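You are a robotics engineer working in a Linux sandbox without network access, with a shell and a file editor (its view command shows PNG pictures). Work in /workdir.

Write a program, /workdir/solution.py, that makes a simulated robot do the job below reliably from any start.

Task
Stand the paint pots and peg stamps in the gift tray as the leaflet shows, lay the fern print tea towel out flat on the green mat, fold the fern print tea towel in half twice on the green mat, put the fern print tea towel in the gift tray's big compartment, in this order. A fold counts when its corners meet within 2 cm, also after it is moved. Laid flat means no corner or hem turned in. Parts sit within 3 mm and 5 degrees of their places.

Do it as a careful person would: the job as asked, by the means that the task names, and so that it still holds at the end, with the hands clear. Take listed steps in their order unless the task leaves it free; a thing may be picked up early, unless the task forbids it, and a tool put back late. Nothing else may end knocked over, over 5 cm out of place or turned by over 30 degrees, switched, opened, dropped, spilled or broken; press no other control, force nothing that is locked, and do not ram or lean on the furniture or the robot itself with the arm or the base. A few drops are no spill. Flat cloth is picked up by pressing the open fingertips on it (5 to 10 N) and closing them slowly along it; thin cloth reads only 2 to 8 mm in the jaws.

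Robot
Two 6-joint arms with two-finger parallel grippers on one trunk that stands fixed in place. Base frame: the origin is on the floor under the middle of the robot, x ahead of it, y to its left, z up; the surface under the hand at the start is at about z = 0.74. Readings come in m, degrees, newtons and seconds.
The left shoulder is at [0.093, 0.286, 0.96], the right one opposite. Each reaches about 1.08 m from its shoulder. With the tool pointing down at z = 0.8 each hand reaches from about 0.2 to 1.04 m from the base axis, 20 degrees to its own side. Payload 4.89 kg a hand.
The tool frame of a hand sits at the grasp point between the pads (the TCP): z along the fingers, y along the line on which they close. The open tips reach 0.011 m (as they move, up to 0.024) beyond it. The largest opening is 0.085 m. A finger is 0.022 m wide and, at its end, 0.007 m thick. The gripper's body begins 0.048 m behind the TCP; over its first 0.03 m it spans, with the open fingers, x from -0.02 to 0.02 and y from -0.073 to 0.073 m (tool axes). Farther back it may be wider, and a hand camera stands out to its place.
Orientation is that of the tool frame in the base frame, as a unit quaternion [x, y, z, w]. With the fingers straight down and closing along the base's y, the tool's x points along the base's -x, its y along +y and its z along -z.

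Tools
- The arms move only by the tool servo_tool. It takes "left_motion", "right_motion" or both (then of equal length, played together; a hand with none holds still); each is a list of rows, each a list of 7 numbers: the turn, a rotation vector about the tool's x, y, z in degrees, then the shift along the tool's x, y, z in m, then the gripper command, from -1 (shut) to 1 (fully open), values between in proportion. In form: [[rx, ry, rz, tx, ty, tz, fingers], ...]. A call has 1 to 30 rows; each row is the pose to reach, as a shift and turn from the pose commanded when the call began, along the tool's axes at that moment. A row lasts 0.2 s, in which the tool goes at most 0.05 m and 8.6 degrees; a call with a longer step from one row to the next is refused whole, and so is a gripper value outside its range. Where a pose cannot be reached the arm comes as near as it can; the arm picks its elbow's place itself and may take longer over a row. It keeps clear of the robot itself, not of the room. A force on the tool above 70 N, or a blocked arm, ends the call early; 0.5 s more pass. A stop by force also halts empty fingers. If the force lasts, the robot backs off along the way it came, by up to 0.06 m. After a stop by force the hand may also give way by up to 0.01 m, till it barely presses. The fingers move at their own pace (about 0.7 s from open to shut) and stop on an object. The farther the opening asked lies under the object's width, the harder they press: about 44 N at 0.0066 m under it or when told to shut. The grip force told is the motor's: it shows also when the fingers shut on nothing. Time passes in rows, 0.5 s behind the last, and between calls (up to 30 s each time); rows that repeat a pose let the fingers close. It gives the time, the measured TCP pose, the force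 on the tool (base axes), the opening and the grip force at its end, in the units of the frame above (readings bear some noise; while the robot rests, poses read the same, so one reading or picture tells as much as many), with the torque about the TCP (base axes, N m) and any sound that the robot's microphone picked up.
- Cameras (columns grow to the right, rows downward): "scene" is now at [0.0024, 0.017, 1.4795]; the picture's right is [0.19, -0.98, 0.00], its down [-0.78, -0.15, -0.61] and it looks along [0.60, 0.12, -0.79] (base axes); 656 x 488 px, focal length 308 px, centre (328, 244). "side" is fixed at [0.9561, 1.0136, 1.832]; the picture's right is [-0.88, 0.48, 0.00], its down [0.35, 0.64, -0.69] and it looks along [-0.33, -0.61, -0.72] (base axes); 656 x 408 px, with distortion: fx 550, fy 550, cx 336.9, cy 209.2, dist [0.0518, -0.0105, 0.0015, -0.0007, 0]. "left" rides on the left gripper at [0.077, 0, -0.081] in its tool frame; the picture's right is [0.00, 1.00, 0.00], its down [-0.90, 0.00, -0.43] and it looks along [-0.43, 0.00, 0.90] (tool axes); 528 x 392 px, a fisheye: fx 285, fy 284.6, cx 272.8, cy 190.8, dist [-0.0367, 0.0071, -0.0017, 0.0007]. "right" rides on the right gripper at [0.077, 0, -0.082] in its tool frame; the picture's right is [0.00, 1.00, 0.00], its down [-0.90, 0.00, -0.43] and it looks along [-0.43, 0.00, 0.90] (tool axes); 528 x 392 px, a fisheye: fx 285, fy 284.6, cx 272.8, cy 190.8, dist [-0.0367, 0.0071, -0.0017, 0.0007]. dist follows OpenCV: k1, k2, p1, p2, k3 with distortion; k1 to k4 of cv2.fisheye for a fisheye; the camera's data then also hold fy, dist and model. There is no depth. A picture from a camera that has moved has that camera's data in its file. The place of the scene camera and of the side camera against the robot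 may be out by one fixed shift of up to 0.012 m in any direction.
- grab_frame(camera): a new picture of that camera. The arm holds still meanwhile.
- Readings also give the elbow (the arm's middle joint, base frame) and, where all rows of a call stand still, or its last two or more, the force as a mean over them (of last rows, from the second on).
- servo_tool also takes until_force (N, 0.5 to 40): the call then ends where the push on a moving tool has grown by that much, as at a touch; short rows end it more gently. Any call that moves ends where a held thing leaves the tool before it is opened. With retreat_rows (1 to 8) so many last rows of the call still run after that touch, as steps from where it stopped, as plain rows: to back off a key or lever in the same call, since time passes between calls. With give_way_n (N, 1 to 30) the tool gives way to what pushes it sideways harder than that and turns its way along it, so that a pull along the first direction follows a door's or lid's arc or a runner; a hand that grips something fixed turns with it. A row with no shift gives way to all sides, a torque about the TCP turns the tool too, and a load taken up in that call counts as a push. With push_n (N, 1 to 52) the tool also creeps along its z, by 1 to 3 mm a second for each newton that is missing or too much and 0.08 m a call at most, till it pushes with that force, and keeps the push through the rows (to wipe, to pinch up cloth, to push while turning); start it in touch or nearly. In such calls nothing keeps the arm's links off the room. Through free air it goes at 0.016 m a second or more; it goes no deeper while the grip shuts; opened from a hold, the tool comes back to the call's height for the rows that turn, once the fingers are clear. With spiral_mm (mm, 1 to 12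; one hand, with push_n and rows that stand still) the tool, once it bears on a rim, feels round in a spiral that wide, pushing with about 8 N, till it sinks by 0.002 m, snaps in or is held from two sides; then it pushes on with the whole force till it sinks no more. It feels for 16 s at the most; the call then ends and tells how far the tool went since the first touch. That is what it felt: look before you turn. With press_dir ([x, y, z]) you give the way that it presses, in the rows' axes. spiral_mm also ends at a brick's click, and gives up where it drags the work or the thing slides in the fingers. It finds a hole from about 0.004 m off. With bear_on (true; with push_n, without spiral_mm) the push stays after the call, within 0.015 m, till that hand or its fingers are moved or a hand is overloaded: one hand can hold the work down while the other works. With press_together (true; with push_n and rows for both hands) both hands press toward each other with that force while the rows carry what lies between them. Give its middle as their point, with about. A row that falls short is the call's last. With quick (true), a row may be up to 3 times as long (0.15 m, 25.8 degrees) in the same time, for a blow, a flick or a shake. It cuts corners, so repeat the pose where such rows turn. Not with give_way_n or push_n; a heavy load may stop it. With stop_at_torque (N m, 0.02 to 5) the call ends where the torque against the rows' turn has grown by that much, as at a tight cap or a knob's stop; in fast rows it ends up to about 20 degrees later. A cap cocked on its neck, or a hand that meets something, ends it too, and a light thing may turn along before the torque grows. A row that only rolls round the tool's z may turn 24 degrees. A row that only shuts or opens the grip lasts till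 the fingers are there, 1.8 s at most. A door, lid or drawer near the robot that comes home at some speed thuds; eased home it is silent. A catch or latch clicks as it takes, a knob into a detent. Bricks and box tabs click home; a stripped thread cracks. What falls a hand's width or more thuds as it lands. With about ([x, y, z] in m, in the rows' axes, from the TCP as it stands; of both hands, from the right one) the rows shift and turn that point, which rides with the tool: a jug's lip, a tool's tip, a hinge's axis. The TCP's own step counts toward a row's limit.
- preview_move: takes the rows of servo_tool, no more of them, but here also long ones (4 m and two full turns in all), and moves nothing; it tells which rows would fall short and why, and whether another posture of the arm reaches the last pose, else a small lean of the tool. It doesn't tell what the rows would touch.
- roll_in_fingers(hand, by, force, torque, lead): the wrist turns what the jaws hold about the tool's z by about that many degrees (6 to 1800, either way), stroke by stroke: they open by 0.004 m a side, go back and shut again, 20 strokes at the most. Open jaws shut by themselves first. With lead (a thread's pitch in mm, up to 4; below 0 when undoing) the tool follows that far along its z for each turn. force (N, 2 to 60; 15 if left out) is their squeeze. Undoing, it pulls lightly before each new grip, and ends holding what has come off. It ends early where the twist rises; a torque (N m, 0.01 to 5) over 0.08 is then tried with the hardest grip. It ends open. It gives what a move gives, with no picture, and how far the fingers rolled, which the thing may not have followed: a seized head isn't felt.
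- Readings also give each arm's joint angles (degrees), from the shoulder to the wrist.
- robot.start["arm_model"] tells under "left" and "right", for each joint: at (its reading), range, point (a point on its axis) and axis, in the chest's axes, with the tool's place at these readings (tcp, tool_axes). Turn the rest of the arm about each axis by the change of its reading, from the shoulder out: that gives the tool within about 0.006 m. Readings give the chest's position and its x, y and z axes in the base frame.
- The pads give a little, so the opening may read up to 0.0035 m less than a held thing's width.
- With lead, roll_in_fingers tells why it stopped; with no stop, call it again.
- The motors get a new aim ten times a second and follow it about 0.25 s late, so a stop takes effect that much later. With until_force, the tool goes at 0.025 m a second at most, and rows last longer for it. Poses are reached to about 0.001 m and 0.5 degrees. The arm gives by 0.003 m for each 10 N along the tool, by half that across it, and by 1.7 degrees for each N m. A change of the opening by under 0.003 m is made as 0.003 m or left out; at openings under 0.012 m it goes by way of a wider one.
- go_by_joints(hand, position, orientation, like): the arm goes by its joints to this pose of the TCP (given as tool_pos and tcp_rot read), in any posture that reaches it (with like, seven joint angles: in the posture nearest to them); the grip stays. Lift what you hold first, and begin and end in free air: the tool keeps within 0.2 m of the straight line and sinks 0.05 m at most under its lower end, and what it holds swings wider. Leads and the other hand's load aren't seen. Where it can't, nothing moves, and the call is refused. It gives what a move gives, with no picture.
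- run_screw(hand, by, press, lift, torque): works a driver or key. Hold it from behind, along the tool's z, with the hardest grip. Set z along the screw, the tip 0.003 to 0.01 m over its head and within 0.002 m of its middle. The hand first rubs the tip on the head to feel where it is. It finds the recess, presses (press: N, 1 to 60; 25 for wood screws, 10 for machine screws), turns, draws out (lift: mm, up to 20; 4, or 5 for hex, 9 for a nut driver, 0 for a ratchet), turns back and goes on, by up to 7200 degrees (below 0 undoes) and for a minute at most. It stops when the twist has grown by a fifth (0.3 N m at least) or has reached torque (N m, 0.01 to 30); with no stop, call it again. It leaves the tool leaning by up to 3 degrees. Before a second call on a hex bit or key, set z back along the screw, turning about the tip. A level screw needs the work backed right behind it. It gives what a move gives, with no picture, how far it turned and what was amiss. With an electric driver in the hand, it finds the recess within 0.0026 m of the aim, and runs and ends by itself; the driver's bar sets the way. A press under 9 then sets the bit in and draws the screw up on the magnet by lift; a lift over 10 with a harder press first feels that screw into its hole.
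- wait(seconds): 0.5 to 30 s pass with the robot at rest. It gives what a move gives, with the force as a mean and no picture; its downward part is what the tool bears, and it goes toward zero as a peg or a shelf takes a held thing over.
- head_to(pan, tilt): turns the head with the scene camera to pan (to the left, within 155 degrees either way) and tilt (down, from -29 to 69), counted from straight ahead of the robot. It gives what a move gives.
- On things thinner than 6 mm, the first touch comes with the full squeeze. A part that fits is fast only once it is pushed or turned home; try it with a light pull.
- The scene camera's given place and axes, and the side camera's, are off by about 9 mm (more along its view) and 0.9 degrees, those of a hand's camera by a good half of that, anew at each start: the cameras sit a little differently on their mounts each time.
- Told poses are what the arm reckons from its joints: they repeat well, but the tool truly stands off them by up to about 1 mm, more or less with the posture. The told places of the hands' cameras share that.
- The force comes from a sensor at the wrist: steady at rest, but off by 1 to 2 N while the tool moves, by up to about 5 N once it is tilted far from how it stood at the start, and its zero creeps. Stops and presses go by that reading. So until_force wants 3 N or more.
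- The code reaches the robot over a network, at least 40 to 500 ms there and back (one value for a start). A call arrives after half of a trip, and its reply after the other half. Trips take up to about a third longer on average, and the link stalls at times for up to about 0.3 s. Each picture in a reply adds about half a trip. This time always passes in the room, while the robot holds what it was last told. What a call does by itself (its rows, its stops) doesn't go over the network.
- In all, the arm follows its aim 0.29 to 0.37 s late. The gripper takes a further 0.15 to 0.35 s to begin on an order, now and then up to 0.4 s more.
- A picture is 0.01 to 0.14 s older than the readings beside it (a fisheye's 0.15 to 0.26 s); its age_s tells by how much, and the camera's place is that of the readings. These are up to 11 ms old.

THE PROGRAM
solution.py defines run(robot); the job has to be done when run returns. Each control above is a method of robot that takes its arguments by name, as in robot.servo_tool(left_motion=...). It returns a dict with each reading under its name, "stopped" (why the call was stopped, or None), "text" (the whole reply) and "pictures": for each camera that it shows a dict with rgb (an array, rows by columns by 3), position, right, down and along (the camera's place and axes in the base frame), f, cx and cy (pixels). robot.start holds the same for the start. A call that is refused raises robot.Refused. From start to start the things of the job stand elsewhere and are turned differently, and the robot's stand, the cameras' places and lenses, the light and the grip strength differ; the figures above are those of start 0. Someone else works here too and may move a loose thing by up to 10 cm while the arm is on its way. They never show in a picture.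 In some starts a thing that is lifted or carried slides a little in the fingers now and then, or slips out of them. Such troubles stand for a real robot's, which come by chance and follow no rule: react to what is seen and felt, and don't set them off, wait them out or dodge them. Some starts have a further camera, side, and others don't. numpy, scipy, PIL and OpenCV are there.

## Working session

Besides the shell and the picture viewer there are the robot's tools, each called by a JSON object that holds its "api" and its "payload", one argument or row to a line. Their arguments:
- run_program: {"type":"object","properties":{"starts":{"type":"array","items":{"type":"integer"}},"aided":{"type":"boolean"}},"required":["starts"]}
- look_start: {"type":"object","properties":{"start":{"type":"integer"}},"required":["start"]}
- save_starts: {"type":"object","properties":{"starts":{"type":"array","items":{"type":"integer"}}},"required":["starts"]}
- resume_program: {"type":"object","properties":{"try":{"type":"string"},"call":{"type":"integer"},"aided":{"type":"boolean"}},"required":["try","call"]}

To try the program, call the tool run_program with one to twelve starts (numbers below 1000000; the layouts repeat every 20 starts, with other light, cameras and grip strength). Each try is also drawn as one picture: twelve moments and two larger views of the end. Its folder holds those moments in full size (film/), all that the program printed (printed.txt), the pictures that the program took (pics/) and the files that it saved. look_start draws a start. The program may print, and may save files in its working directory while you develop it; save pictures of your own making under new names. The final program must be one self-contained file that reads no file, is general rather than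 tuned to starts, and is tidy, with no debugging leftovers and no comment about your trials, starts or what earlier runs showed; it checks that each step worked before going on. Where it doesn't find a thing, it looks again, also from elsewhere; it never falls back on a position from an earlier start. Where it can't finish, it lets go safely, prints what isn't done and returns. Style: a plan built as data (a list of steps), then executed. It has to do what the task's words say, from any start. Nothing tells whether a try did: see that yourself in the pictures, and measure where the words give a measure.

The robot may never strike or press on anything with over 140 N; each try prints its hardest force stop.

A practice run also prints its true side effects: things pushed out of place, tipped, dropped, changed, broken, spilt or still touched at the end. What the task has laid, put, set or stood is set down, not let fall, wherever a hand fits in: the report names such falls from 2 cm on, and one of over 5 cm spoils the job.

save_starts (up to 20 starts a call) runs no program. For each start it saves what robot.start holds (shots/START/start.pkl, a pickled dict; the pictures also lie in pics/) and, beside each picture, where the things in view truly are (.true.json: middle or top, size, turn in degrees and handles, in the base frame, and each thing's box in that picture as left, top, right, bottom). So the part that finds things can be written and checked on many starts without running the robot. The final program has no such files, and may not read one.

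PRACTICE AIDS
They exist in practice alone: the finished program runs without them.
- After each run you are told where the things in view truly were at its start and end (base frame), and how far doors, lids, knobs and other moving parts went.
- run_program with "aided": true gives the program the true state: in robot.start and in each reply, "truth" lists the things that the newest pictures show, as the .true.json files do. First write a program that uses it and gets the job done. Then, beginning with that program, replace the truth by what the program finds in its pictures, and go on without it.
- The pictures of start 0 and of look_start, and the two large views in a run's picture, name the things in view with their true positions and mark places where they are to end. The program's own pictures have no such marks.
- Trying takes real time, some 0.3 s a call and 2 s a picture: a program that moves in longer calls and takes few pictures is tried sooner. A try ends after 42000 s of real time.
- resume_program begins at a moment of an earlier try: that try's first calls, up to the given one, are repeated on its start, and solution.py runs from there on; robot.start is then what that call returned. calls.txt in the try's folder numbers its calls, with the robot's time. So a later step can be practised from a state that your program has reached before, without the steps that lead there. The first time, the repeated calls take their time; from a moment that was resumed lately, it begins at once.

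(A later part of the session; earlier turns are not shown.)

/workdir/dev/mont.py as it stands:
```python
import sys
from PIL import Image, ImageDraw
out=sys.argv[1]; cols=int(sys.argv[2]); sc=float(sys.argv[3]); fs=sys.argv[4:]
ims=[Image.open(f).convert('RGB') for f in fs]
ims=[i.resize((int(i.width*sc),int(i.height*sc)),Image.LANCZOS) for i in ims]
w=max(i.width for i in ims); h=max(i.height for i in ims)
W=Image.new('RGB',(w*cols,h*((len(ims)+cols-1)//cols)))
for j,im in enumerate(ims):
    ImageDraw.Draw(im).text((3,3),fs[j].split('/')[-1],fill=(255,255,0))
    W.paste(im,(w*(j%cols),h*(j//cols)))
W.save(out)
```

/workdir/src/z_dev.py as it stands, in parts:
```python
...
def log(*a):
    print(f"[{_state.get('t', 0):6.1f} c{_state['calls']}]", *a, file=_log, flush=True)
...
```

{"api": "run_program", "payload": {
  "starts": [0,4,7,8,17,18],
  "aided": true
}}

```text
start 0: the program ran to its end; ended at 312 s after 162 calls; force stops 0; side effects: none; picture: runs/026_start0/film.png
truly, at the start (base frame, m): gift tray middle [0.612, 0.49, 0.754], turned -98.0 degrees; teal fabric paint pot middle [0.612, -0.24, 0.771], turned -87.0 degrees; yellow fabric paint pot middle [0.47, -0.307, 0.771], turned 51.0 degrees; pink fabric paint pot middle [0.711, -0.329, 0.771], turned -5.0 degrees; blue fabric paint pot middle [0.679, -0.273, 0.771], turned -115.0 degrees; green peg stamp middle [0.555, -0.323, 0.771], turned 93.0 degrees; red peg stamp middle [0.611, -0.309, 0.771], turned 152.0 degrees; black peg stamp middle [0.55, -0.244, 0.771], turned 173.0 degrees; fern print tea towel middle [0.574, -0.001, 0.761], its own corners [[0.685, 0.059, 0.75], [0.612, -0.033, 0.741], [0.479, -0.048, 0.741], [0.48, 0.116, 0.744]], 24% lying open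; green mat top [0.575, 0.07, 0.74], turned -90.0 degrees; gift tray's big compartment top [0.552, 0.498, 0.745], turned -98.0 degrees; small parts board middle [0.584, -0.282, 0.744], turned -87.0 degrees; gift set leaflet middle [0.902, 0.068, 0.873], turned -89.0 degrees
truly, at the end (base frame, m): gift tray middle [0.612, 0.49, 0.754], turned -98.0 degrees; teal fabric paint pot middle [0.612, -0.24, 0.771], turned -87.0 degrees; yellow fabric paint pot middle [0.47, -0.307, 0.771], turned 51.0 degrees; pink fabric paint pot middle [0.711, -0.329, 0.771], turned -5.0 degrees; blue fabric paint pot middle [0.679, -0.273, 0.771], turned -115.0 degrees; green peg stamp middle [0.555, -0.323, 0.771], turned 93.0 degrees; red peg stamp middle [0.611, -0.309, 0.771], turned 152.0 degrees; black peg stamp middle [0.55, -0.244, 0.771], turned 173.0 degrees; fern print tea towel middle [0.563, 0.196, 0.753], its own corners [[0.534, 0.143, 0.761], [0.549, 0.066, 0.749], [0.613, 0.085, 0.741], [0.586, 0.209, 0.79]], 25% lying open; green mat top [0.575, 0.07, 0.74], turned -90.0 degrees; gift tray's big compartment top [0.552, 0.498, 0.745], turned -98.0 degrees; small parts board middle [0.584, -0.282, 0.744], turned -87.0 degrees
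the towel isn't in the fingers; looking again
the towel isn't in the fingers; looking again
the towel isn't in the fingers; looking again
the towel isn't in the fingers; looking again
the towel isn't in the fingers; looking again
the towel isn't in the fingers; looking again
the towel isn't in the fingers; looking again
the towel isn't in the fingers; looking again
the towel doesn't lie flat
t 311.8 real 1161

start 4: the program ran to its end; ended at 412 s after 213 calls; force stops 0; side effects: gift towel is still touched; picture: runs/026_start4/film.png
truly, at the start (base frame, m): gift tray middle [0.587, 0.496, 0.754], turned -75.0 degrees; teal fabric paint pot middle [0.572, -0.236, 0.771], turned -7.0 degrees; yellow fabric paint pot middle [0.462, -0.217, 0.771], turned -4.0 degrees; pink fabric paint pot middle [0.615, -0.414, 0.758], turned -3.0 degrees; blue fabric paint pot middle [0.68, -0.33, 0.771], turned -90.0 degrees; green peg stamp middle [0.564, -0.349, 0.771], turned -86.0 degrees; red peg stamp middle [0.68, -0.25, 0.771], turned 130.0 degrees; black peg stamp middle [0.611, -0.308, 0.771], turned -166.0 degrees; fern print tea towel middle [0.616, 0.024, 0.76], its own corners [[0.723, 0.07, 0.748], [0.658, -0.019, 0.741], [0.546, -0.062, 0.741], [0.553, 0.159, 0.741]], 24% lying open; green mat top [0.575, 0.07, 0.74], turned -90.0 degrees; gift tray's big compartment top [0.529, 0.48, 0.745], turned -75.0 degrees; small parts board middle [0.585, -0.29, 0.744], turned -90.0 degrees
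truly, at the end (base frame, m): gift tray middle [0.587, 0.496, 0.754], turned -75.0 degrees; teal fabric paint pot middle [0.572, -0.236, 0.771], turned -7.0 degrees; yellow fabric paint pot middle [0.462, -0.217, 0.771], turned -4.0 degrees; pink fabric paint pot middle [0.615, -0.414, 0.758], turned -3.0 degrees; blue fabric paint pot middle [0.68, -0.33, 0.771], turned -90.0 degrees; green peg stamp middle [0.564, -0.349, 0.771], turned -86.0 degrees; red peg stamp middle [0.68, -0.25, 0.771], turned 130.0 degrees; black peg stamp middle [0.611, -0.308, 0.771], turned -166.0 degrees; fern print tea towel middle [0.656, 0.104, 0.748], its own corners [[0.727, 0.291, 0.773], [0.478, -0.012, 0.752], [0.726, -0.138, 0.741], [0.597, 0.241, 0.741]], 57% lying open; green mat top [0.575, 0.07, 0.74], turned -90.0 degrees; gift tray's big compartment top [0.529, 0.48, 0.745], turned -75.0 degrees; small parts board middle [0.585, -0.29, 0.744], turned -90.0 degrees; gift set leaflet middle [0.93, 0.107, 0.873], turned -89.0 degrees
the towel doesn't lie flat
t 411.7 real 2295

start 7: the program ran to its end; ended at 547 s after 281 calls; force stops 0; side effects: none; picture: runs/026_start7/film.png
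truly, at the start (base frame, m): gift tray middle [0.734, 0.566, 0.754], turned 127.0 degrees; teal fabric paint pot middle [0.715, -0.302, 0.771], turned -99.0 degrees; yellow fabric paint pot middle [0.58, -0.334, 0.771], turned -135.0 degrees; pink fabric paint pot middle [0.577, -0.232, 0.771], turned -84.0 degrees; blue fabric paint pot middle [0.761, -0.367, 0.771], turned 17.0 degrees; green peg stamp middle [0.657, -0.354, 0.771], turned -16.0 degrees; red peg stamp middle [0.761, -0.235, 0.771], turned -138.0 degrees; black peg stamp middle [0.656, -0.263, 0.771], turned 1.0 degrees; fern print tea towel middle [0.668, 0.006, 0.758], its own corners [[0.771, 0.07, 0.753], [0.707, -0.028, 0.741], [0.635, -0.099, 0.741], [0.66, 0.118, 0.765]], 26% lying open; green mat top [0.675, 0.07, 0.74], turned -90.0 degrees; gift tray's big compartment top [0.782, 0.601, 0.745], turned 127.0 degrees; small parts board middle [0.685, -0.29, 0.744], turned -90.0 degrees
truly, at the end (base frame, m): gift tray middle [0.734, 0.566, 0.754], turned 127.0 degrees; teal fabric paint pot middle [0.715, -0.302, 0.771], turned -99.0 degrees; yellow fabric paint pot middle [0.58, -0.334, 0.771], turned -135.0 degrees; pink fabric paint pot middle [0.577, -0.232, 0.771], turned -84.0 degrees; blue fabric paint pot middle [0.761, -0.367, 0.771], turned 17.0 degrees; green peg stamp middle [0.657, -0.354, 0.771], turned -16.0 degrees; red peg stamp middle [0.761, -0.235, 0.771], turned -138.0 degrees; black peg stamp middle [0.656, -0.263, 0.771], turned 1.0 degrees; fern print tea towel middle [0.645, 0.137, 0.749], its own corners [[0.662, 0.093, 0.741], [0.697, 0.017, 0.741], [0.703, 0.007, 0.741], [0.776, 0.15, 0.743]], 32% lying open; green mat top [0.675, 0.07, 0.74], turned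 -90.0 degrees; gift tray's big compartment top [0.782, 0.601, 0.745], turned 127.0 degrees; small parts board middle [0.685, -0.29, 0.744], turned -90.0 degrees; gift set leaflet middle [1.024, 0.077, 0.873], turned -95.0 degrees
the towel isn't in the fingers; looking again
flat
ab 16 cd 3 bc 285 da 296 ac 297 bd 284
ab 84 cd 161 bc 12 da 127 ac 95 bd 155
t 546.6 real 2228

start 8: the program ran to its end; ended at 426 s after 216 calls; force stops 0; side effects: none; picture: runs/026_start8/film.png
truly, at the start (base frame, m): gift tray middle [0.841, 0.408, 0.754], turned 87.0 degrees; teal fabric paint pot middle [0.815, -0.35, 0.771], turned -90.0 degrees; yellow fabric paint pot middle [0.676, -0.521, 0.758], turned 177.0 degrees; pink fabric paint pot middle [0.611, -0.338, 0.758], turned -92.0 degrees; blue fabric paint pot middle [0.848, -0.469, 0.771], turned 28.0 degrees; green peg stamp middle [0.789, -0.444, 0.771], turned 111.0 degrees; red peg stamp middle [0.88, -0.35, 0.771], turned 130.0 degrees; black peg stamp middle [0.748, -0.339, 0.771], turned 160.0 degrees; fern print tea towel middle [0.756, -0.104, 0.759], its own corners [[0.861, -0.022, 0.758], [0.814, -0.134, 0.741], [0.706, -0.188, 0.741], [0.668, 0.026, 0.741]], 31% lying open; green mat top [0.775, -0.03, 0.74], turned -90.0 degrees; gift tray's big compartment top [0.901, 0.405, 0.745], turned 87.0 degrees; small parts board middle [0.785, -0.39, 0.744], turned -90.0 degrees
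truly, at the end (base frame, m): gift tray middle [0.841, 0.408, 0.754], turned 87.0 degrees; teal fabric paint pot middle [0.815, -0.35, 0.771], turned -90.0 degrees; yellow fabric paint pot middle [0.676, -0.521, 0.758], turned 177.0 degrees; pink fabric paint pot middle [0.611, -0.338, 0.758], turned -92.0 degrees; blue fabric paint pot middle [0.848, -0.469, 0.771], turned 28.0 degrees; green peg stamp middle [0.789, -0.444, 0.771], turned 111.0 degrees; red peg stamp middle [0.88, -0.35, 0.771], turned 130.0 degrees; black peg stamp middle [0.748, -0.339, 0.771], turned 160.0 degrees; fern print tea towel middle [0.728, -0.013, 0.744], its own corners [[0.664, 0.175, 0.765], [0.619, -0.226, 0.743], [0.906, -0.204, 0.741], [0.784, 0.209, 0.753]], 82% lying open; green mat top [0.775, -0.03, 0.74], turned -90.0 degrees; gift tray's big compartment top [0.901, 0.405, 0.745], turned 87.0 degrees; small parts board middle [0.785, -0.39, 0.744], turned -90.0 degrees
the towel isn't in the fingers; looking again
the towel doesn't lie flat
t 425.5 real 2231

start 17: the program ran to its end; ended at 415 s after 213 calls; force stops 0; side effects: gift towel is still touched; picture: runs/026_start17/film.png
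truly, at the start (base frame, m): gift tray middle [0.775, 0.519, 0.754], turned 101.0 degrees; teal fabric paint pot middle [0.765, -0.25, 0.771], turned -90.0 degrees; yellow fabric paint pot middle [0.563, -0.394, 0.758], turned -59.0 degrees; pink fabric paint pot middle [0.617, -0.161, 0.758], turned -4.0 degrees; blue fabric paint pot middle [0.799, -0.335, 0.771], turned -15.0 degrees; green peg stamp middle [0.736, -0.312, 0.771], turned -105.0 degrees; red peg stamp middle [0.7, -0.365, 0.771], turned 138.0 degrees; black peg stamp middle [0.703, -0.25, 0.771], turned 170.0 degrees; fern print tea towel middle [0.703, 0.005, 0.756], its own corners [[0.804, 0.092, 0.741], [0.76, -0.022, 0.741], [0.616, -0.08, 0.741], [0.645, 0.094, 0.753]], 31% lying open; green mat top [0.725, 0.07, 0.74], turned -90.0 degrees; gift tray's big compartment top [0.834, 0.531, 0.745], turned 101.0 degrees; small parts board middle [0.735, -0.29, 0.744], turned -90.0 degrees
truly, at the end (base frame, m): gift tray middle [0.775, 0.519, 0.754], turned 101.0 degrees; teal fabric paint pot middle [0.765, -0.25, 0.771], turned -90.0 degrees; yellow fabric paint pot middle [0.563, -0.394, 0.758], turned -59.0 degrees; pink fabric paint pot middle [0.629, -0.163, 0.758], turned 175.0 degrees; blue fabric paint pot middle [0.799, -0.335, 0.771], turned -15.0 degrees; green peg stamp middle [0.736, -0.312, 0.771], turned -105.0 degrees; red peg stamp middle [0.7, -0.365, 0.771], turned 138.0 degrees; black peg stamp middle [0.703, -0.25, 0.771], turned 170.0 degrees; fern print tea towel middle [0.804, 0.056, 0.744], its own corners [[0.88, 0.317, 0.743], [0.678, -0.039, 0.75], [0.836, -0.197, 0.759], [0.646, 0.153, 0.751]], 58% lying open; green mat top [0.725, 0.07, 0.74], turned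 -90.0 degrees; gift tray's big compartment top [0.834, 0.531, 0.745], turned 101.0 degrees; small parts board middle [0.735, -0.29, 0.744], turned -90.0 degrees; gift set leaflet middle [1.046, 0.075, 0.873], turned -89.0 degrees
the towel doesn't lie flat
t 415.2 real 2058

start 18: the program ran to its end; ended at 480 s after 253 calls; force stops 0; side effects: none; picture: runs/026_start18/film.png
truly, at the start (base frame, m): gift tray middle [0.708, 0.36, 0.754], turned -86.0 degrees; teal fabric paint pot middle [0.715, -0.4, 0.771], turned -90.0 degrees; yellow fabric paint pot middle [0.598, -0.47, 0.771], turned -37.0 degrees; pink fabric paint pot middle [0.511, -0.397, 0.758], turned -92.0 degrees; blue fabric paint pot middle [0.718, -0.452, 0.771], turned 87.0 degrees; green peg stamp middle [0.691, -0.508, 0.771], turned -92.0 degrees; red peg stamp middle [0.78, -0.4, 0.771], turned 130.0 degrees; black peg stamp middle [0.653, -0.4, 0.771], turned 170.0 degrees; fern print tea towel middle [0.67, -0.13, 0.759], its own corners [[0.783, -0.069, 0.755], [0.721, -0.169, 0.741], [0.631, -0.229, 0.741], [0.614, -0.003, 0.741]], 26% lying open; green mat top [0.675, -0.08, 0.74], turned -90.0 degrees; gift tray's big compartment top [0.649, 0.356, 0.745], turned -86.0 degrees; small parts board middle [0.685, -0.44, 0.744], turned -90.0 degrees
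truly, at the end (base frame, m): gift tray middle [0.708, 0.36, 0.754], turned -86.0 degrees; teal fabric paint pot middle [0.715, -0.4, 0.771], turned -90.0 degrees; yellow fabric paint pot middle [0.598, -0.47, 0.771], turned -37.0 degrees; pink fabric paint pot middle [0.511, -0.397, 0.758], turned -92.0 degrees; blue fabric paint pot middle [0.718, -0.452, 0.771], turned 87.0 degrees; green peg stamp middle [0.691, -0.508, 0.771], turned -92.0 degrees; red peg stamp middle [0.78, -0.4, 0.771], turned 130.0 degrees; black peg stamp middle [0.653, -0.4, 0.771], turned 170.0 degrees; fern print tea towel middle [0.654, -0.09, 0.741], its own corners [[0.798, 0.131, 0.741], [0.789, -0.297, 0.741], [0.506, -0.303, 0.741], [0.521, 0.117, 0.742]], 98% lying open; green mat top [0.675, -0.08, 0.74], turned -90.0 degrees; gift tray's big compartment top [0.649, 0.356, 0.745], turned -86.0 degrees; small parts board middle [0.685, -0.44, 0.744], turned -90.0 degrees
the towel doesn't lie flat
t 480.3 real 2067
```

```bash
cd /workdir && cat > dev/tl.sh <<'E'
#!/bin/bash
# short towel log
for d in "$@"; do echo "== $d"; grep -v '  pic\|stop: \|smooth_out\|trail\|mat \|put_down' $d/log.txt | sed 's/T \[\[.*\]\] open/open/; s/top 0\.[0-9]* //; s/^\[ *[0-9.]* /[/; s/ took [0-9]*//; s/ tilt 0//; s/ of 0.505//; s/area //; s/\.[0-9]\]/]/g; s/  */ /g' | awk '/shift/{sub(/.*shift/,""); s=s $0; next} /lay_out/{next} {print $0 s; s=""}' | cut -c1-150; done
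E
dev/tl.sh runs/026_start{0,4,7}; python dev/mont.py dev/m.png 6 0.47 runs/026_start0/o0[1-4].png runs/026_start4/o*.png runs/026_start7/o*.png
```

```text
== runs/026_start0
[c20] o01 0.23 [3.4, 4.4, 4.7, 5] [205. 222.] open 0.24 sides [118, 134, 164, 213]
[c27] pinch left [505.4 92] yaw 68 w 0.0032 d [-10, -1, -14] [0.7 1]
[c35] o02 0.31 [0.2, 0.9, 1.0, 1] [365. 204.] open 0.3 sides [87, 77, 348, 268]
[c41] CHECK the towel isn't in the fingers {'left': (0.0032, [575.0, 370.0, 854]), 'right': (0.0, [604.0, 85.0, 767])} None [1.8 0]
[c42] pinch right [603.4 84] yaw -4 w 0.0 c [11, -43, 2]
[c55] o03 0.25 [0.1, 0.6, 0.8, 0] [208. 220.] open 0.26 sides [85, 73, 143, 89]
[c61] CHECK the towel isn't in the fingers {'left': (0.0, [606.0, 97.0, 766])} None [0.5 0]
[c62] pinch left [604.9 98] yaw -2 w 0.0 c [9, -39, 1]
[c71] o04 0.25 [0.2, 0.6, 0.8, 1] [208. 217.] open 0.25 sides [82, 71, 136, 89]
[c77] CHECK the towel isn't in the fingers {'left': (0.0, [609.0, 106.0, 767])} None [0.5 0]
[c78] pinch left [608.3 106] yaw -0 w 0.0 c [9, -39, 0]
[c87] o05 0.24 [0.3, 0.7, 0.8, 0] [208. 216.] open 0.25 sides [81, 70, 136, 89]
[c93] CHECK the towel isn't in the fingers {'left': (0.0, [613.0, 111.0, 766])} None [0.6 0]
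[c94] pinch left [612.4 112] yaw 1 w 0.0 c [6, -40, 1]
[c103] o06 0.24 [0.2, 0.7, 0.9, 0] [208. 215.] open 0.25 sides [80, 76, 136, 88]
[c109] CHECK the towel isn't in the fingers {'left': (0.0, [616.0, 113.0, 766])} None [1. 0]
[c110] pinch left [615.2 114] yaw 9 w 0.0 c [10, -39, 1]
[c119] o07 0.24 [0.2, 0.7, 0.8, 0] [207. 215.] open 0.24 sides [79, 72, 134, 88]
[c125] CHECK the towel isn't in the fingers {'left': (0.0, [616.0, 119.0, 767])} None [1. 0]
[c126] pinch left [614.7 119] yaw 11 w 0.0 c [11, -39, 1]
[c135] o08 0.24 [0.1, 0.6, 0.8, 0] [206. 215.] open 0.24 sides [80, 69, 133, 88]
[c141] CHECK the towel isn't in the fingers {'left': (0.0, [615.0, 127.0, 767])} None [0.4 0]
[c142] pinch left [614.2 127] yaw 11 w 0.0 c [9, -41, 1]
[c151] o09 0.24 [0.1, 0.6, 0.9, 1] [207. 214.] open 0.24 sides [80, 68, 132, 88]
[c158] pinch left [614.7 131] yaw 11 w 0.0008 c [10, -42, 1] [0.5 0]
[c159] CHECK the towel isn't in the fingers {'left': (0.0004, [570.0, -79.0, 1296])} None
== runs/026_start4
[c20] o01 0.24 [1.7, 2.0, 2.6, 3] [207. 215.] open 0.24 sides [110, 120, 221, 192]
[c27] pinch left [541.1 114. ] yaw 14 w 0.004 d [-16, 14, 0] [1.8 0]
[c35] o02 0.33 [3.0, 6.1, 6.5, 13] [397. 169.] open 0.32 sides [206, 185, 179, 169]
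[c42] pinch right [526.1 79. ] yaw -7 w 0.0025 b [-1, -12, 2] [1.3 0. ]
[c47] stretch 0.281 -> 0.356 [0.0035, 0.0025] ['d [-16, 14, 2]', 'b [0, -12, 16]']
[c60] o03 0.50 [0.1, 0.2, 4.8, 5] [379. 260.] open 0.5 sides [307, 213, 337, 275]
[c67] pinch left [532.3 88] yaw 41 w 0.0027 a [11, 0, 0] [0.9 0]
[c72] stretch 0.244 -> 0.318 [0.0025, 0.0025] ['a [10, 0, 0]', 'b [4, -12, 18]']
[c85] o04 0.41 [0.3, 2.9, 3.0, 5] [296. 382.] open 0.4 sides [346, 233, 160, 209]
[c92] pinch right [696.6 -82] yaw 14 w 0.0032 b [2, -2, 2] [0.7 0]
[c97] stretch 0.298 -> 0.363 [0.0025, 0.0032] ['a [10, 0, -1]', 'b [9, 1, 14]']
[c112] o05 0.48 [1.9, 1.9, 4.3, 5] [415. 284.] open 0.48 sides [394, 223, 242, 285]
[c119] pinch left [647. 209] yaw 71 w 0.0027 d [-5, -13, 0] [-1.2 0]
[c127] o06 0.36 [1.9, 2.7, 3.5, 6] [431. 168.] open 0.36 sides [242, 212, 191, 174]
[c134] pinch right [529.4 6] yaw 27 w 0.0027 b [-3, 0, -6] [0.9 1]
[c139] stretch 0.352 -> 0.451 [0.0027, 0.0027] ['d [-6, -13, 7]', 'b [-3, 0, -6]']
[c152] o07 0.54 [0.4, 0.9, 3.1, 4] [247. 465.] open 0.54 sides [367, 227, 355, 205]
[c159] pinch left [548.2 135] yaw 33 w 0.0027 a [8, 0, 0] [1.2 0]
[c164] stretch 0.312 -> 0.376 [0.0025, 0.0027] ['a [8, 0, 0]', 'b [-2, -1, -6]']
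[c179] o08 0.40 [0.3, 2.1, 3.2, 3] [430. 224.] open 0.4 sides [381, 202, 157, 203]
[c187] pinch right [519.4 58] yaw 47 w 0.0025 c [-7, -1, 0] [0. 1]
[c195] o09 0.37 [1.4, 2.5, 6.2, 6] [422. 154.] open 0.36 sides [328, 100, 308, 96]
[c202] pinch left [511.2 117] yaw -23 w 0.0027 a [-12, 24, -6] [ 1.8 -1]
[c207] stretch 0.338 -> 0.428 [0.0027, 0.0025] ['a [-19, 12, -5]', 'c [-5, 0, 0]']
== runs/026_start7
[c20] o01 0.26 [3.1, 3.6, 4.0, 4] [221. 202.] open 0.26 sides [118, 101, 220, 122]
[c27] pinch left [644.1 86] yaw -3 w 0.0031 d [-7, 3, 3] [ 0.4 -0]
[c35] o02 0.41 [0.7, 4.2, 4.5, 5] [179. 470.] open 0.4 sides [191, 162, 268, 234]
[c42] pinch right [599. -12] yaw 24 w 0.0028 b [-16, -9, -1] [1.3 1]
[c47] stretch 0.375 -> 0.476 [0.0028, 0.0025] ['d [-8, 6, 9]', 'b [-18, -11, -4]']
[c60] o03 0.57 [0.1, 3.9, 4.2, 5] [242. 445.] open 0.57 sides [405, 155, 343, 215]
[c67] pinch left [623.6 139] yaw 24 w 0.0025 a [10, 1, 1] [1.2 0]
[c72] stretch 0.339 -> 0.384 [0.0025, 0.0025] ['a [10, 0, 0]', 'b [-16, -10, -1]']
[c87] o04 0.92 [0.2, 0.5, 1.6, 1] [440. 299.] open 0.91 sides [417, 193, 433, 291]
[c96] pinch left [519.4 237] yaw -3 w 0.0068 a [12, 5, 2] [2.2 0] [1.1 1]
[c96] pinch right [527.5 -99] yaw 2 w 0.0068 b [-20, -13, 3]
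[c101] stretch 0.322 -> 0.371 [0.0025, 0.0028] ['a [11, 0, 6]', 'b [-12, -3, 43]']
[c116] o05 0.95 [0.4, 1.4, 1.6, 2] [441. 296.] open 0.94 sides [394, 199, 435, 290]
[c125] pinch left [511.9 235] yaw -1 w 0.0028 a [3, 0, -1] [1.7 1] [-0.6 2]
[c125] pinch right [ 502.3 -107] yaw -1 w 0.0015 b [-58, 4, 1]
[c130] stretch 0.328 -> 0.372 [0.0028, 0.0015] ['a [3, 0, 0]', 'b [-19, -19, 44]']
[c145] o06 0.96 [0.3, 1.0, 1.1, 1] [439. 298.] open 0.95 sides [391, 207, 432, 288]
[c154] pinch left [526.4 223] yaw -2 w 0.0028 a [10, 13, 2] [ 2. -0] [0.5 1]
[c154] pinch right [ 545. -118] yaw 3 w 0.0025 b [-28, 17, 2]
[c159] stretch 0.326 -> 0.354 [0.0028, 0.0025] ['a [11, 4, 16]', 'b [17, -19, 47]']
[c174] o07 0.96 [0.6, 0.7, 1.4, 1] [438. 303.] open 0.94 sides [405, 203, 434, 290]
[c182] CHECK the towel isn't in the fingers {'right': (0.0, [498.0, -88.0, 765]), 'left': (0.0028, [520.0, 251.0, 765])} None [1.5 0] [-0.4 2]
[c183] pinch left [520.5 251] yaw -4 w 0.0028 a [9, 0, 1]
[c183] pinch right [497.5 -87] yaw -3 w 0.0 b [-58, -15, 1]
[c196] o08 0.89 [0.6, 1.6, 2.4, 3] [436. 293.] open 0.87 sides [327, 204, 434, 250]
[c205] pinch left [793.5 216] yaw -8 w 0.0019 d [3, 0, -12] [ 0.3 -0] [ 0.7 -0]
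[c205] pinch right [ 740.6 -138] yaw -11 w 0.0031 c [-7, 0, 1]
[c210] stretch 0.343 -> 0.395 [0.0019, 0.0028] ['d [3, 0, -12]', 'c [-8, 0, 1]']
[c225] o09 1.01 [0.4, 0.9, 1.0, 1] [300. 439.] open 0.99 sides [427, 283, 428, 293]
[c234] pinch left [795.8 60] yaw 0 w 0.0028 c [-14, -194, 1] [ 0.4 -0] [ 2.5 -0]
[c234] pinch right [528.5 57] yaw 1 w 0.0028 b [6, -196, -6]
[c238] stretch 0.268 -> 0.271 of 0.283 [0.0028, 0.0028] ['c [-11, -3, 197]', 'a [12, 6, 201]']
[c253] o10 0.52 [1.1, 1.6, 1.6, 1] [305. 222.] open 0.51 sides [16, 285, 3, 296]
[c253] FOLD1 ab 16 cd 3 bc 285 da 296 ac 297 bd 284 [[512.4 49]
 [814.3 49]
 [810.8 271]
 [507.6 265]]
[c262] pinch left [660.4 254] yaw -89 w 0.0047 b [-198, -122, -8] [1. 0] [2. 0]
[c262] pinch right [665.1 63] yaw 91 w 0.0028 b [7, 124, -8]
[c266] stretch 0.191 -> 0.191 of 0.206 [0.0047, 0.0028] ['d [-110, 70, 156]', 'b [5, 5, 126]']
[c281] o11 0.32 [0.4, 1.5, 1.5, 2] [225. 254.] open 0.32 sides [84, 12, 161, 127]
[c281] FOLD2 ab 84 cd 161 bc 12 da 127 ac 95 bd 155 [[552.2 -11]
 [761.6 23]
 [753.4 250. ]
 [557.5 225]]
```

View /workdir/dev/m.png

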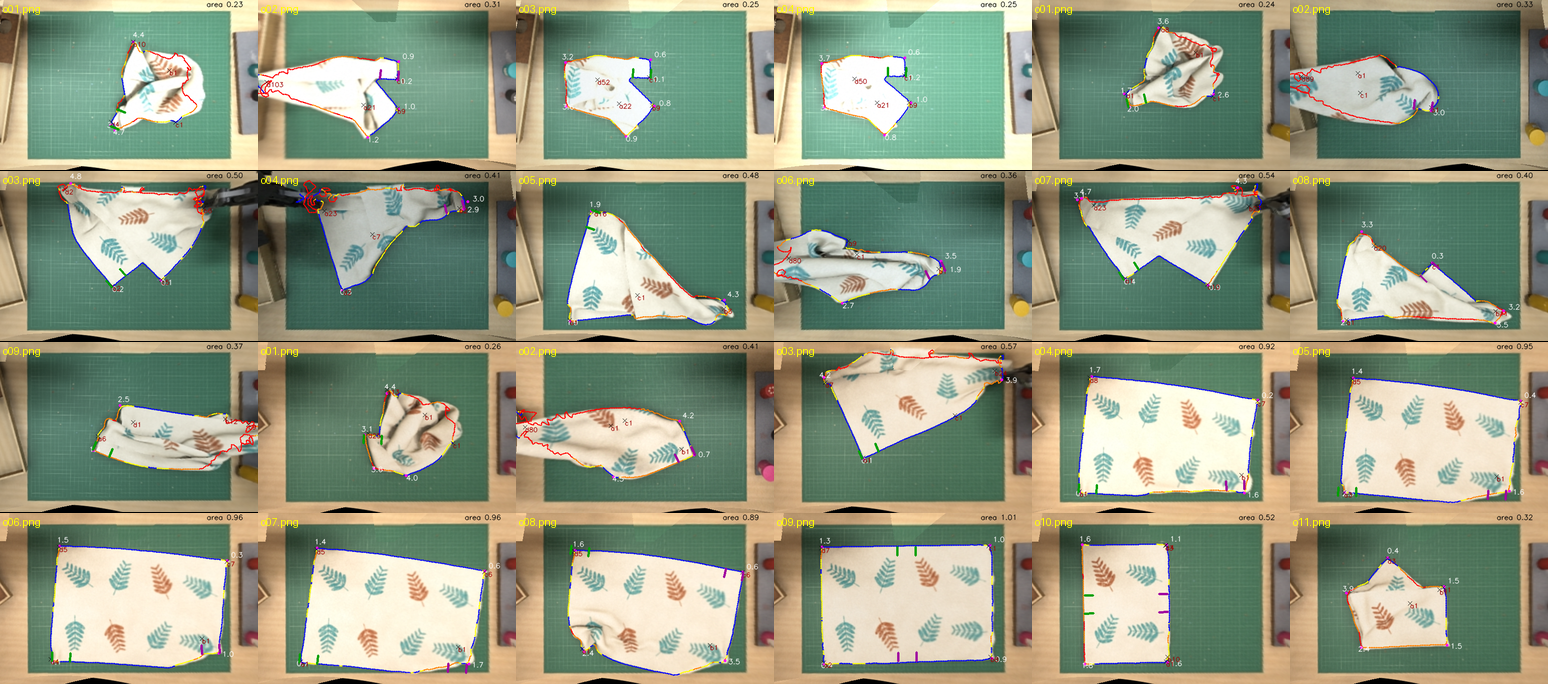

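```bash
cd /workdir && dev/tl.sh runs/026_start{8,17,18} | cut -c1-110; python dev/mont.py dev/m.png 6 0.47 runs/026_start{8,17,18}/o*.png
```

```text
== runs/026_start8
[c20] o01 0.31 [0.3, 4.8, 6.9, 7] [212. 251.] open 0.31 sides [123, 121, 217, 200]
[c27] pinch left [692.5 -4. ] yaw 52 w 0.0027 d [-9, 0, -1] [0. 0]
[c35] o02 0.44 [1.3, 3.7, 4.9, 5] [164. 506.] open 0.42 sides [282, 180, 302, 195]
[c41] CHECK the towel isn't in the fingers {'right': (0.0003, [761.0, -139.0, 766]), 'left': (0.0027, [720.0, 
[c42] pinch right [ 760.3 -138] yaw -32 w 0.0003 b [-5, -14, 2]
[c55] o03 0.36 [1.8, 2.2, 2.9, 4] [176. 367.] open 0.36 sides [271, 173, 61, 99]
[c63] pinch right [ 720.5 -136] yaw 65 w 0.0027 b [12, -11, 2] [-0.3 0]
[c71] o04 0.38 [1.7, 3.3, 4.0, 4] [185. 477.] open 0.36 sides [335, 188, 250, 141]
[c78] pinch left [659.2 51] yaw 59 w 0.0044 d [27, -8, 2] [0.5 0]
[c83] stretch 0.372 -> 0.461 [0.0044, 0.0027] ['d [-1, -20, 22]', 'b [7, -5, 15]']
[c96] o05 0.55 [0.1, 0.2, 2.2, 3] [229. 463.] open 0.54 sides [402, 205, 406, 158]
[c103] pinch right [ 799.7 -112] yaw 20 w 0.0027 c [-9, 0, 1] [-0.3 1]
[c108] stretch 0.343 -> 0.409 [0.0044, 0.0024] ['d [4, -14, 21]', 'c [-8, -1, 1]']
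[c121] o06 0.40 [0.1, 2.1, 5.1, 5] [229. 396.] open 0.39 sides [211, 181, 386, 147]
[c128] pinch left [679.6 14] yaw -55 w 0.0024 a [-9, 0, 1] [ 0.3 -0]
[c134] stretch 0.239 -> 0.489 [0.0024, 0.0027] ['a [-8, 0, 0]', 'c [-9, -1, 1]']
[c147] o07 0.46 [0.3, 1.5, 2.0, 2] [198. 464.] open 0.47 sides [317, 222, 374, 170]
[c154] pinch right [ 616.1 -196] yaw -4 w 0.0027 c [7, -15, 3] [0.7 0]
[c159] stretch 0.396 -> 0.463 [0.0024, 0.0027] ['a [-9, 0, 0]', 'c [8, -15, 5]']
[c172] o08 0.42 [0.4, 1.7, 2.0, 2] [182. 445.] open 0.42 sides [313, 195, 352, 155]
[c179] pinch left [595.1 112] yaw 5 w 0.0027 a [-32, 26, 2] [6.5 0]
[c184] stretch 0.361 -> 0.445 [0.0027, 0.0027] ['a [-42, 8, 6]', 'c [8, -14, 7]']
[c197] o09 0.53 [0.5, 1.9, 5.3, 6] [489. 231.] open 0.53 sides [396, 256, 419, 226]
[c204] pinch right [734.2 -85] yaw -31 w 0.0027 b [8, 0, -2] [1.1 0]
[c209] stretch 0.310 -> 0.359 [0.0024, 0.0024] ['a [-41, 4, 7]', 'b [8, 0, -2]']
== runs/026_start17
[c20] o01 0.31 [1.5, 1.6, 4.1, 4] [256. 218.] open 0.31 sides [122, 155, 177, 159]
[c28] pinch right [ 653.9 -114] yaw 34 w 0.0031 c [11, 56, 2] [-1.8 1]
[c36] o02 0.38 [1.2, 2.9, 4.1, 4] [179. 423.] open 0.36 sides [257, 178, 272, 155]
[c43] pinch left [716.5 129] yaw -39 w 0.0027 a [12, -1, 1] [ 0.5 -0]
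[c48] stretch 0.346 -> 0.440 [0.0023, 0.0027] ['a [11, 0, 1]', 'c [49, 8, 69]']
[c61] o03 0.60 [0.6, 0.7, 2.0, 5] [258. 489.] open 0.59 sides [368, 192, 282, 252]
[c68] pinch right [678.4 10] yaw -31 w 0.002 b [2, -6, 2] [1.7 0]
[c73] stretch 0.313 -> 0.379 [0.0023, 0.002] ['a [12, 0, 1]', 'b [-1, -10, 15]']
[c88] o04 0.53 [0.3, 2.7, 2.7, 3] [264. 500.] open 0.52 sides [410, 285, 256, 262]
[c96] pinch right [ 805. -132] yaw 87 w 0.0023 c [9, 0, 1] [-0.8 3]
[c104] o05 0.37 [1.7, 2.0, 3.7, 5] [456. 153.] open 0.35 sides [223, 193, 378, 83]
[c111] pinch left [804.5 137] yaw 2 w 0.0027 a [31, 23, 2] [-0.5 -0]
[c116] stretch 0.363 -> 0.438 [0.0027, 0.0023] ['a [21, 61, 14]', 'c [9, 0, 1]']
[c129] o06 0.55 [1.0, 2.5, 4.7, 5] [285. 417.] open 0.56 sides [427, 277, 388, 121]
[c136] pinch right [760.6 26] yaw 26 w 0.0023 b [-2, 0, 2] [0. 1]
[c141] stretch 0.305 -> 0.396 [0.0027, 0.0023] ['a [30, -7, 57]', 'b [-2, 0, 2]']
[c156] o07 0.65 [1.1, 2.4, 3.2, 3] [282. 431.] open 0.65 sides [409, 278, 350, 21]
[c164] pinch right [615. -23.] yaw -16 w 0.0023 c [19, 0, -1] [1.6 0]
[c172] o08 0.43 [2.1, 3.4, 3.8, 4] [492. 161.] open 0.39 sides [268, 207, 332, 134]
[c179] pinch left [743.5 160] yaw 31 w 0.0027 a [-22, 1, -2] [ 0.4 -0]
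[c183] stretch 0.377 -> 0.504 [0.0027, 0.0023] ['a [-22, 0, -3]', 'c [18, -1, -1]']
[c196] o09 0.60 [1.5, 2.0, 3.5, 3] [501. 246.] open 0.59 sides [392, 282, 389, 242]
[c203] pinch right [ 533. -134] yaw 41 w 0.0082 c [16, -5, 2] [4.7 2]
[c207] stretch 0.444 -> 0.504 [0.0027, 0.0027] ['a [-22, 1, -2]', 'c [19, -1, 4]']
== runs/026_start18
[c20] o01 0.25 [0.7, 2.0, 4.3, 6] [199. 222.] open 0.26 sides [118, 108, 227, 182]
[c27] pinch left [636.9 -36] yaw 47 w 0.0024 d [-11, 11, 1] [0.2 0]
[c35] o02 0.43 [1.5, 4.8, 9.0, 12] [482. 168.] open 0.4 sides [273, 170, 280, 185]
[c42] pinch right [ 720.6 -168] yaw -13 w 0.0027 b [-8, -15, 1] [-0.4 1. ]
[c47] stretch 0.375 -> 0.495 [0.0027, 0.0027] ['d [-6, 7, 16]', 'b [5, -12, 17]']
[c60] o03 0.49 [0.1, 0.2, 2.0, 2] [406. 265.] open 0.55 sides [374, 215, 361, 256]
[c67] pinch left [671.9 -43] yaw -20 w 0.0024 a [-9, 0, 1] [-0.1 0]
[c72] stretch 0.305 -> 0.368 [0.0024, 0.0027] ['a [-9, 0, 0]', 'b [9, -10, 19]']
[c87] o04 0.96 [0.2, 0.5, 0.7, 3] [299. 440.] open 0.94 sides [396, 243, 436, 294]
[c96] pinch left [528. 74] yaw 4 w 0.0027 d [7, 1, -1] [ 0.3 -0] [-0.5 0]
[c96] pinch right [ 553.7 -281] yaw 7 w 0.0024 c [8, 0, 0]
[c101] stretch 0.343 -> 0.377 [0.0027, 0.0024] ['d [7, 0, -1]', 'c [9, 0, -1]']
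[c116] o05 1.00 [0.3, 1.7, 2.2, 2] [441. 299.] open 0.99 sides [427, 284, 400, 290]
[c125] pinch left [800.3 96] yaw -0 w 0.0024 a [-7, 0, 1] [-0.2 -0] [-0.6 1]
[c125] pinch right [ 797.4 -258] yaw -1 w 0.0085 b [4, -3, 0]
[c130] stretch 0.340 -> 0.378 [0.0024, 0.0027] ['a [-8, 1, 0]', 'b [6, -1, -2]']
[c145] o06 1.01 [0.7, 0.8, 1.7, 2] [300. 439.] open 0.99 sides [413, 281, 428, 292]
[c154] pinch left [526.1 87] yaw 2 w 0.0027 d [6, 0, -3] [0.8 0] [0. 0]
[c154] pinch right [ 529.4 -258] yaw 0 w 0.0027 c [8, 0, 0]
[c159] stretch 0.331 -> 0.367 [0.0027, 0.0024] ['d [5, 0, -3]', 'c [9, 0, 1]']
[c174] o07 0.99 [0.5, 2.0, 2.0, 4] [299. 440.] open 0.98 sides [429, 282, 395, 285]
[c183] pinch left [787.4 107] yaw 6 w 0.0027 a [-10, 1, 0] [-0.1 -0] [-0.7 1]
[c183] pinch right [ 798.2 -248] yaw 2 w 0.0024 b [8, 0, 1]
[c188] stretch 0.341 -> 0.378 [0.0027, 0.0024] ['a [-11, 1, 0]', 'b [9, 0, 1]']
[c203] o08 1.00 [0.6, 1.2, 1.5, 3] [299. 437.] open 0.97 sides [411, 283, 425, 292]
[c212] pinch left [529.3 87. ] yaw -4 w 0.0027 d [11, 3, 2] [-0.1 -0. ] [-0.8 0]
[c212] pinch right [ 528.7 -256] yaw -1 w 0.0027 c [7, 0, 0]
[c217] stretch 0.328 -> 0.362 [0.0027, 0.0027] ['d [2, 9, 12]', 'c [8, 0, 0]']
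[c232] o09 1.00 [0.1, 1.0, 1.4, 2] [300. 442.] open 0.98 sides [428, 283, 417, 282]
[c241] pinch left [517.2 98] yaw -10 w 0.002 d [11, 11, 1] [ 1.5 -0] [ 0.8 -0]
[c241] pinch right [ 529.6 -234] yaw -1 w 0.0027 c [12, 0, 2]
[c246] stretch 0.317 -> 0.362 [0.002, 0.0027] ['d [-9, 13, 18]', 'c [12, 0, 1]']
```

View /workdir/dev/m.png

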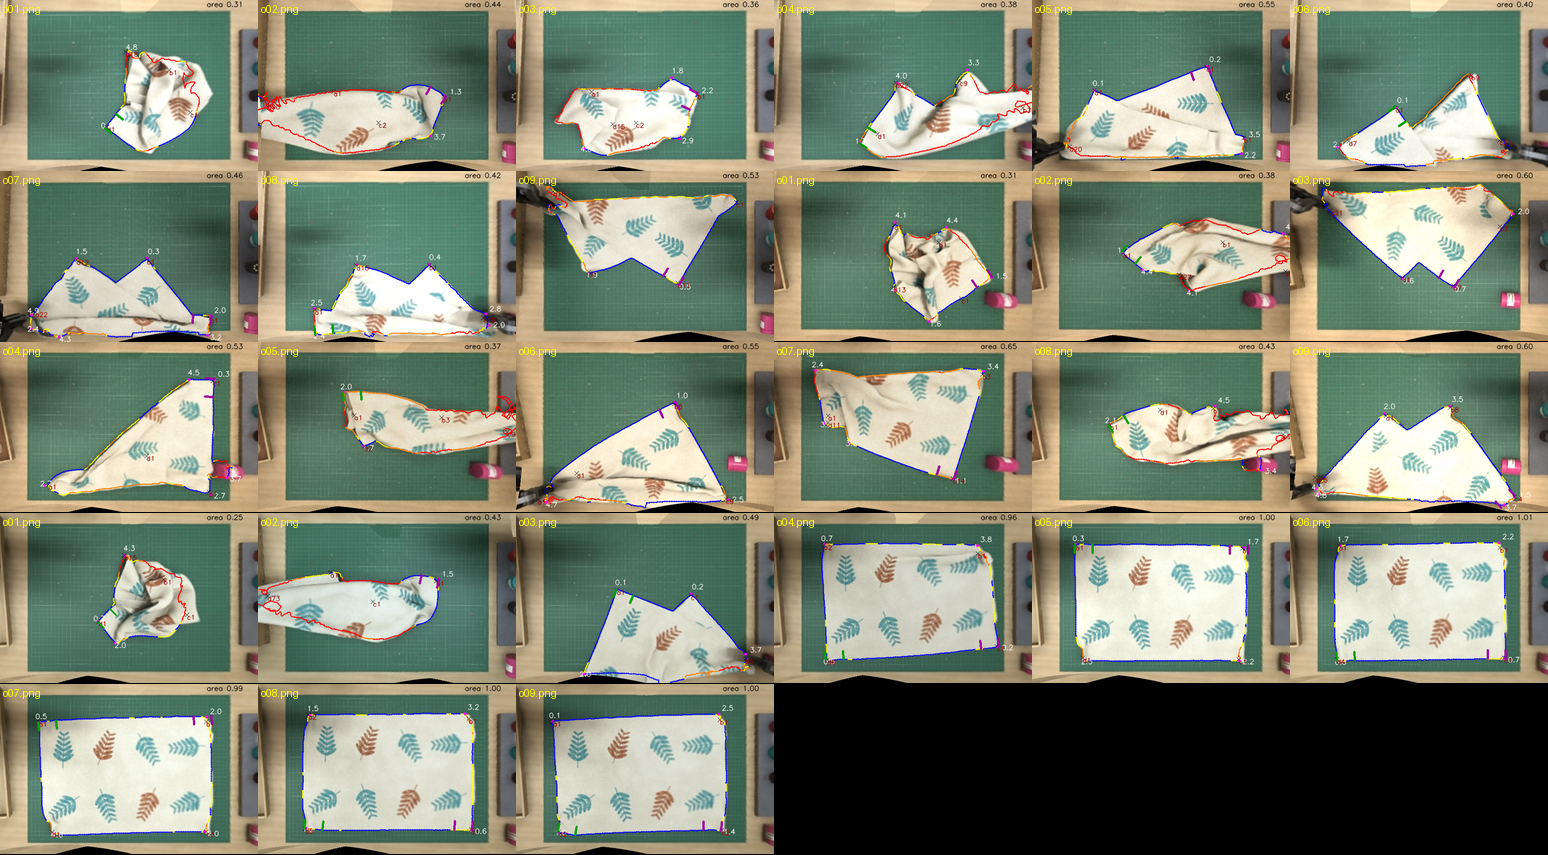

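```bash
cd /workdir && ls && ls src exp dev && wc -l src/* && cat build.sh
```

```text
__pycache__
build.sh
dev
exp
pics
runs
shots
solution.py
src
start0
dev:
cal.pkl
col.py
common.py
lib.py
m.png
m1.png
m2.png
m3.png
m4.png
mkres.py
mont.py
o
scenes_0.png
scenes_12.png
scenes_18.png
scenes_6.png
t_all.py
t_cal.py
t_col.py
t_frame.py
t_hole.py
t_hole2.py
t_mask.py
t_one.py
t_out.py
t_ov.py
t_part.py
t_pot.py
t_tray.py
t_x.py
t_zoom.py
tl.sh
truth.txt

exp:
_r.py
dbg.py
e1.py
e2.py
e3.py
e4.py
e5.py
parts1.py
r1.py
r2.py
r3.py
res.json
res.py
survey.py
t1.py
t2.py
t3.py
t4.py

src:
a_head.py
b_camera.py
base0.py
c_rig.py
d_mat.py
e_parts.py
f_tray.py
g_bench.py
h_pack.py
i_towel.py
j_cloth.py
k_spread.py
l_fold.py
z_dev.py
z_dev2.py
    86 src/a_head.py
    72 src/b_camera.py
    85 src/base0.py
   146 src/c_rig.py
   151 src/d_mat.py
   211 src/e_parts.py
    88 src/f_tray.py
    86 src/g_bench.py
   330 src/h_pack.py
   143 src/i_towel.py
   228 src/j_cloth.py
   112 src/k_spread.py
    47 src/l_fold.py
    56 src/z_dev.py
    87 src/z_dev2.py
  1928 total
#!/bin/bash
# usage: build.sh exp/file.py  (dev build)
cd /workdir; cat src/[a-x]_*.py src/z_dev.py src/z_dev2.py $1 > solution.py; python -m py_compile solution.py && wc -l solution.py
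```

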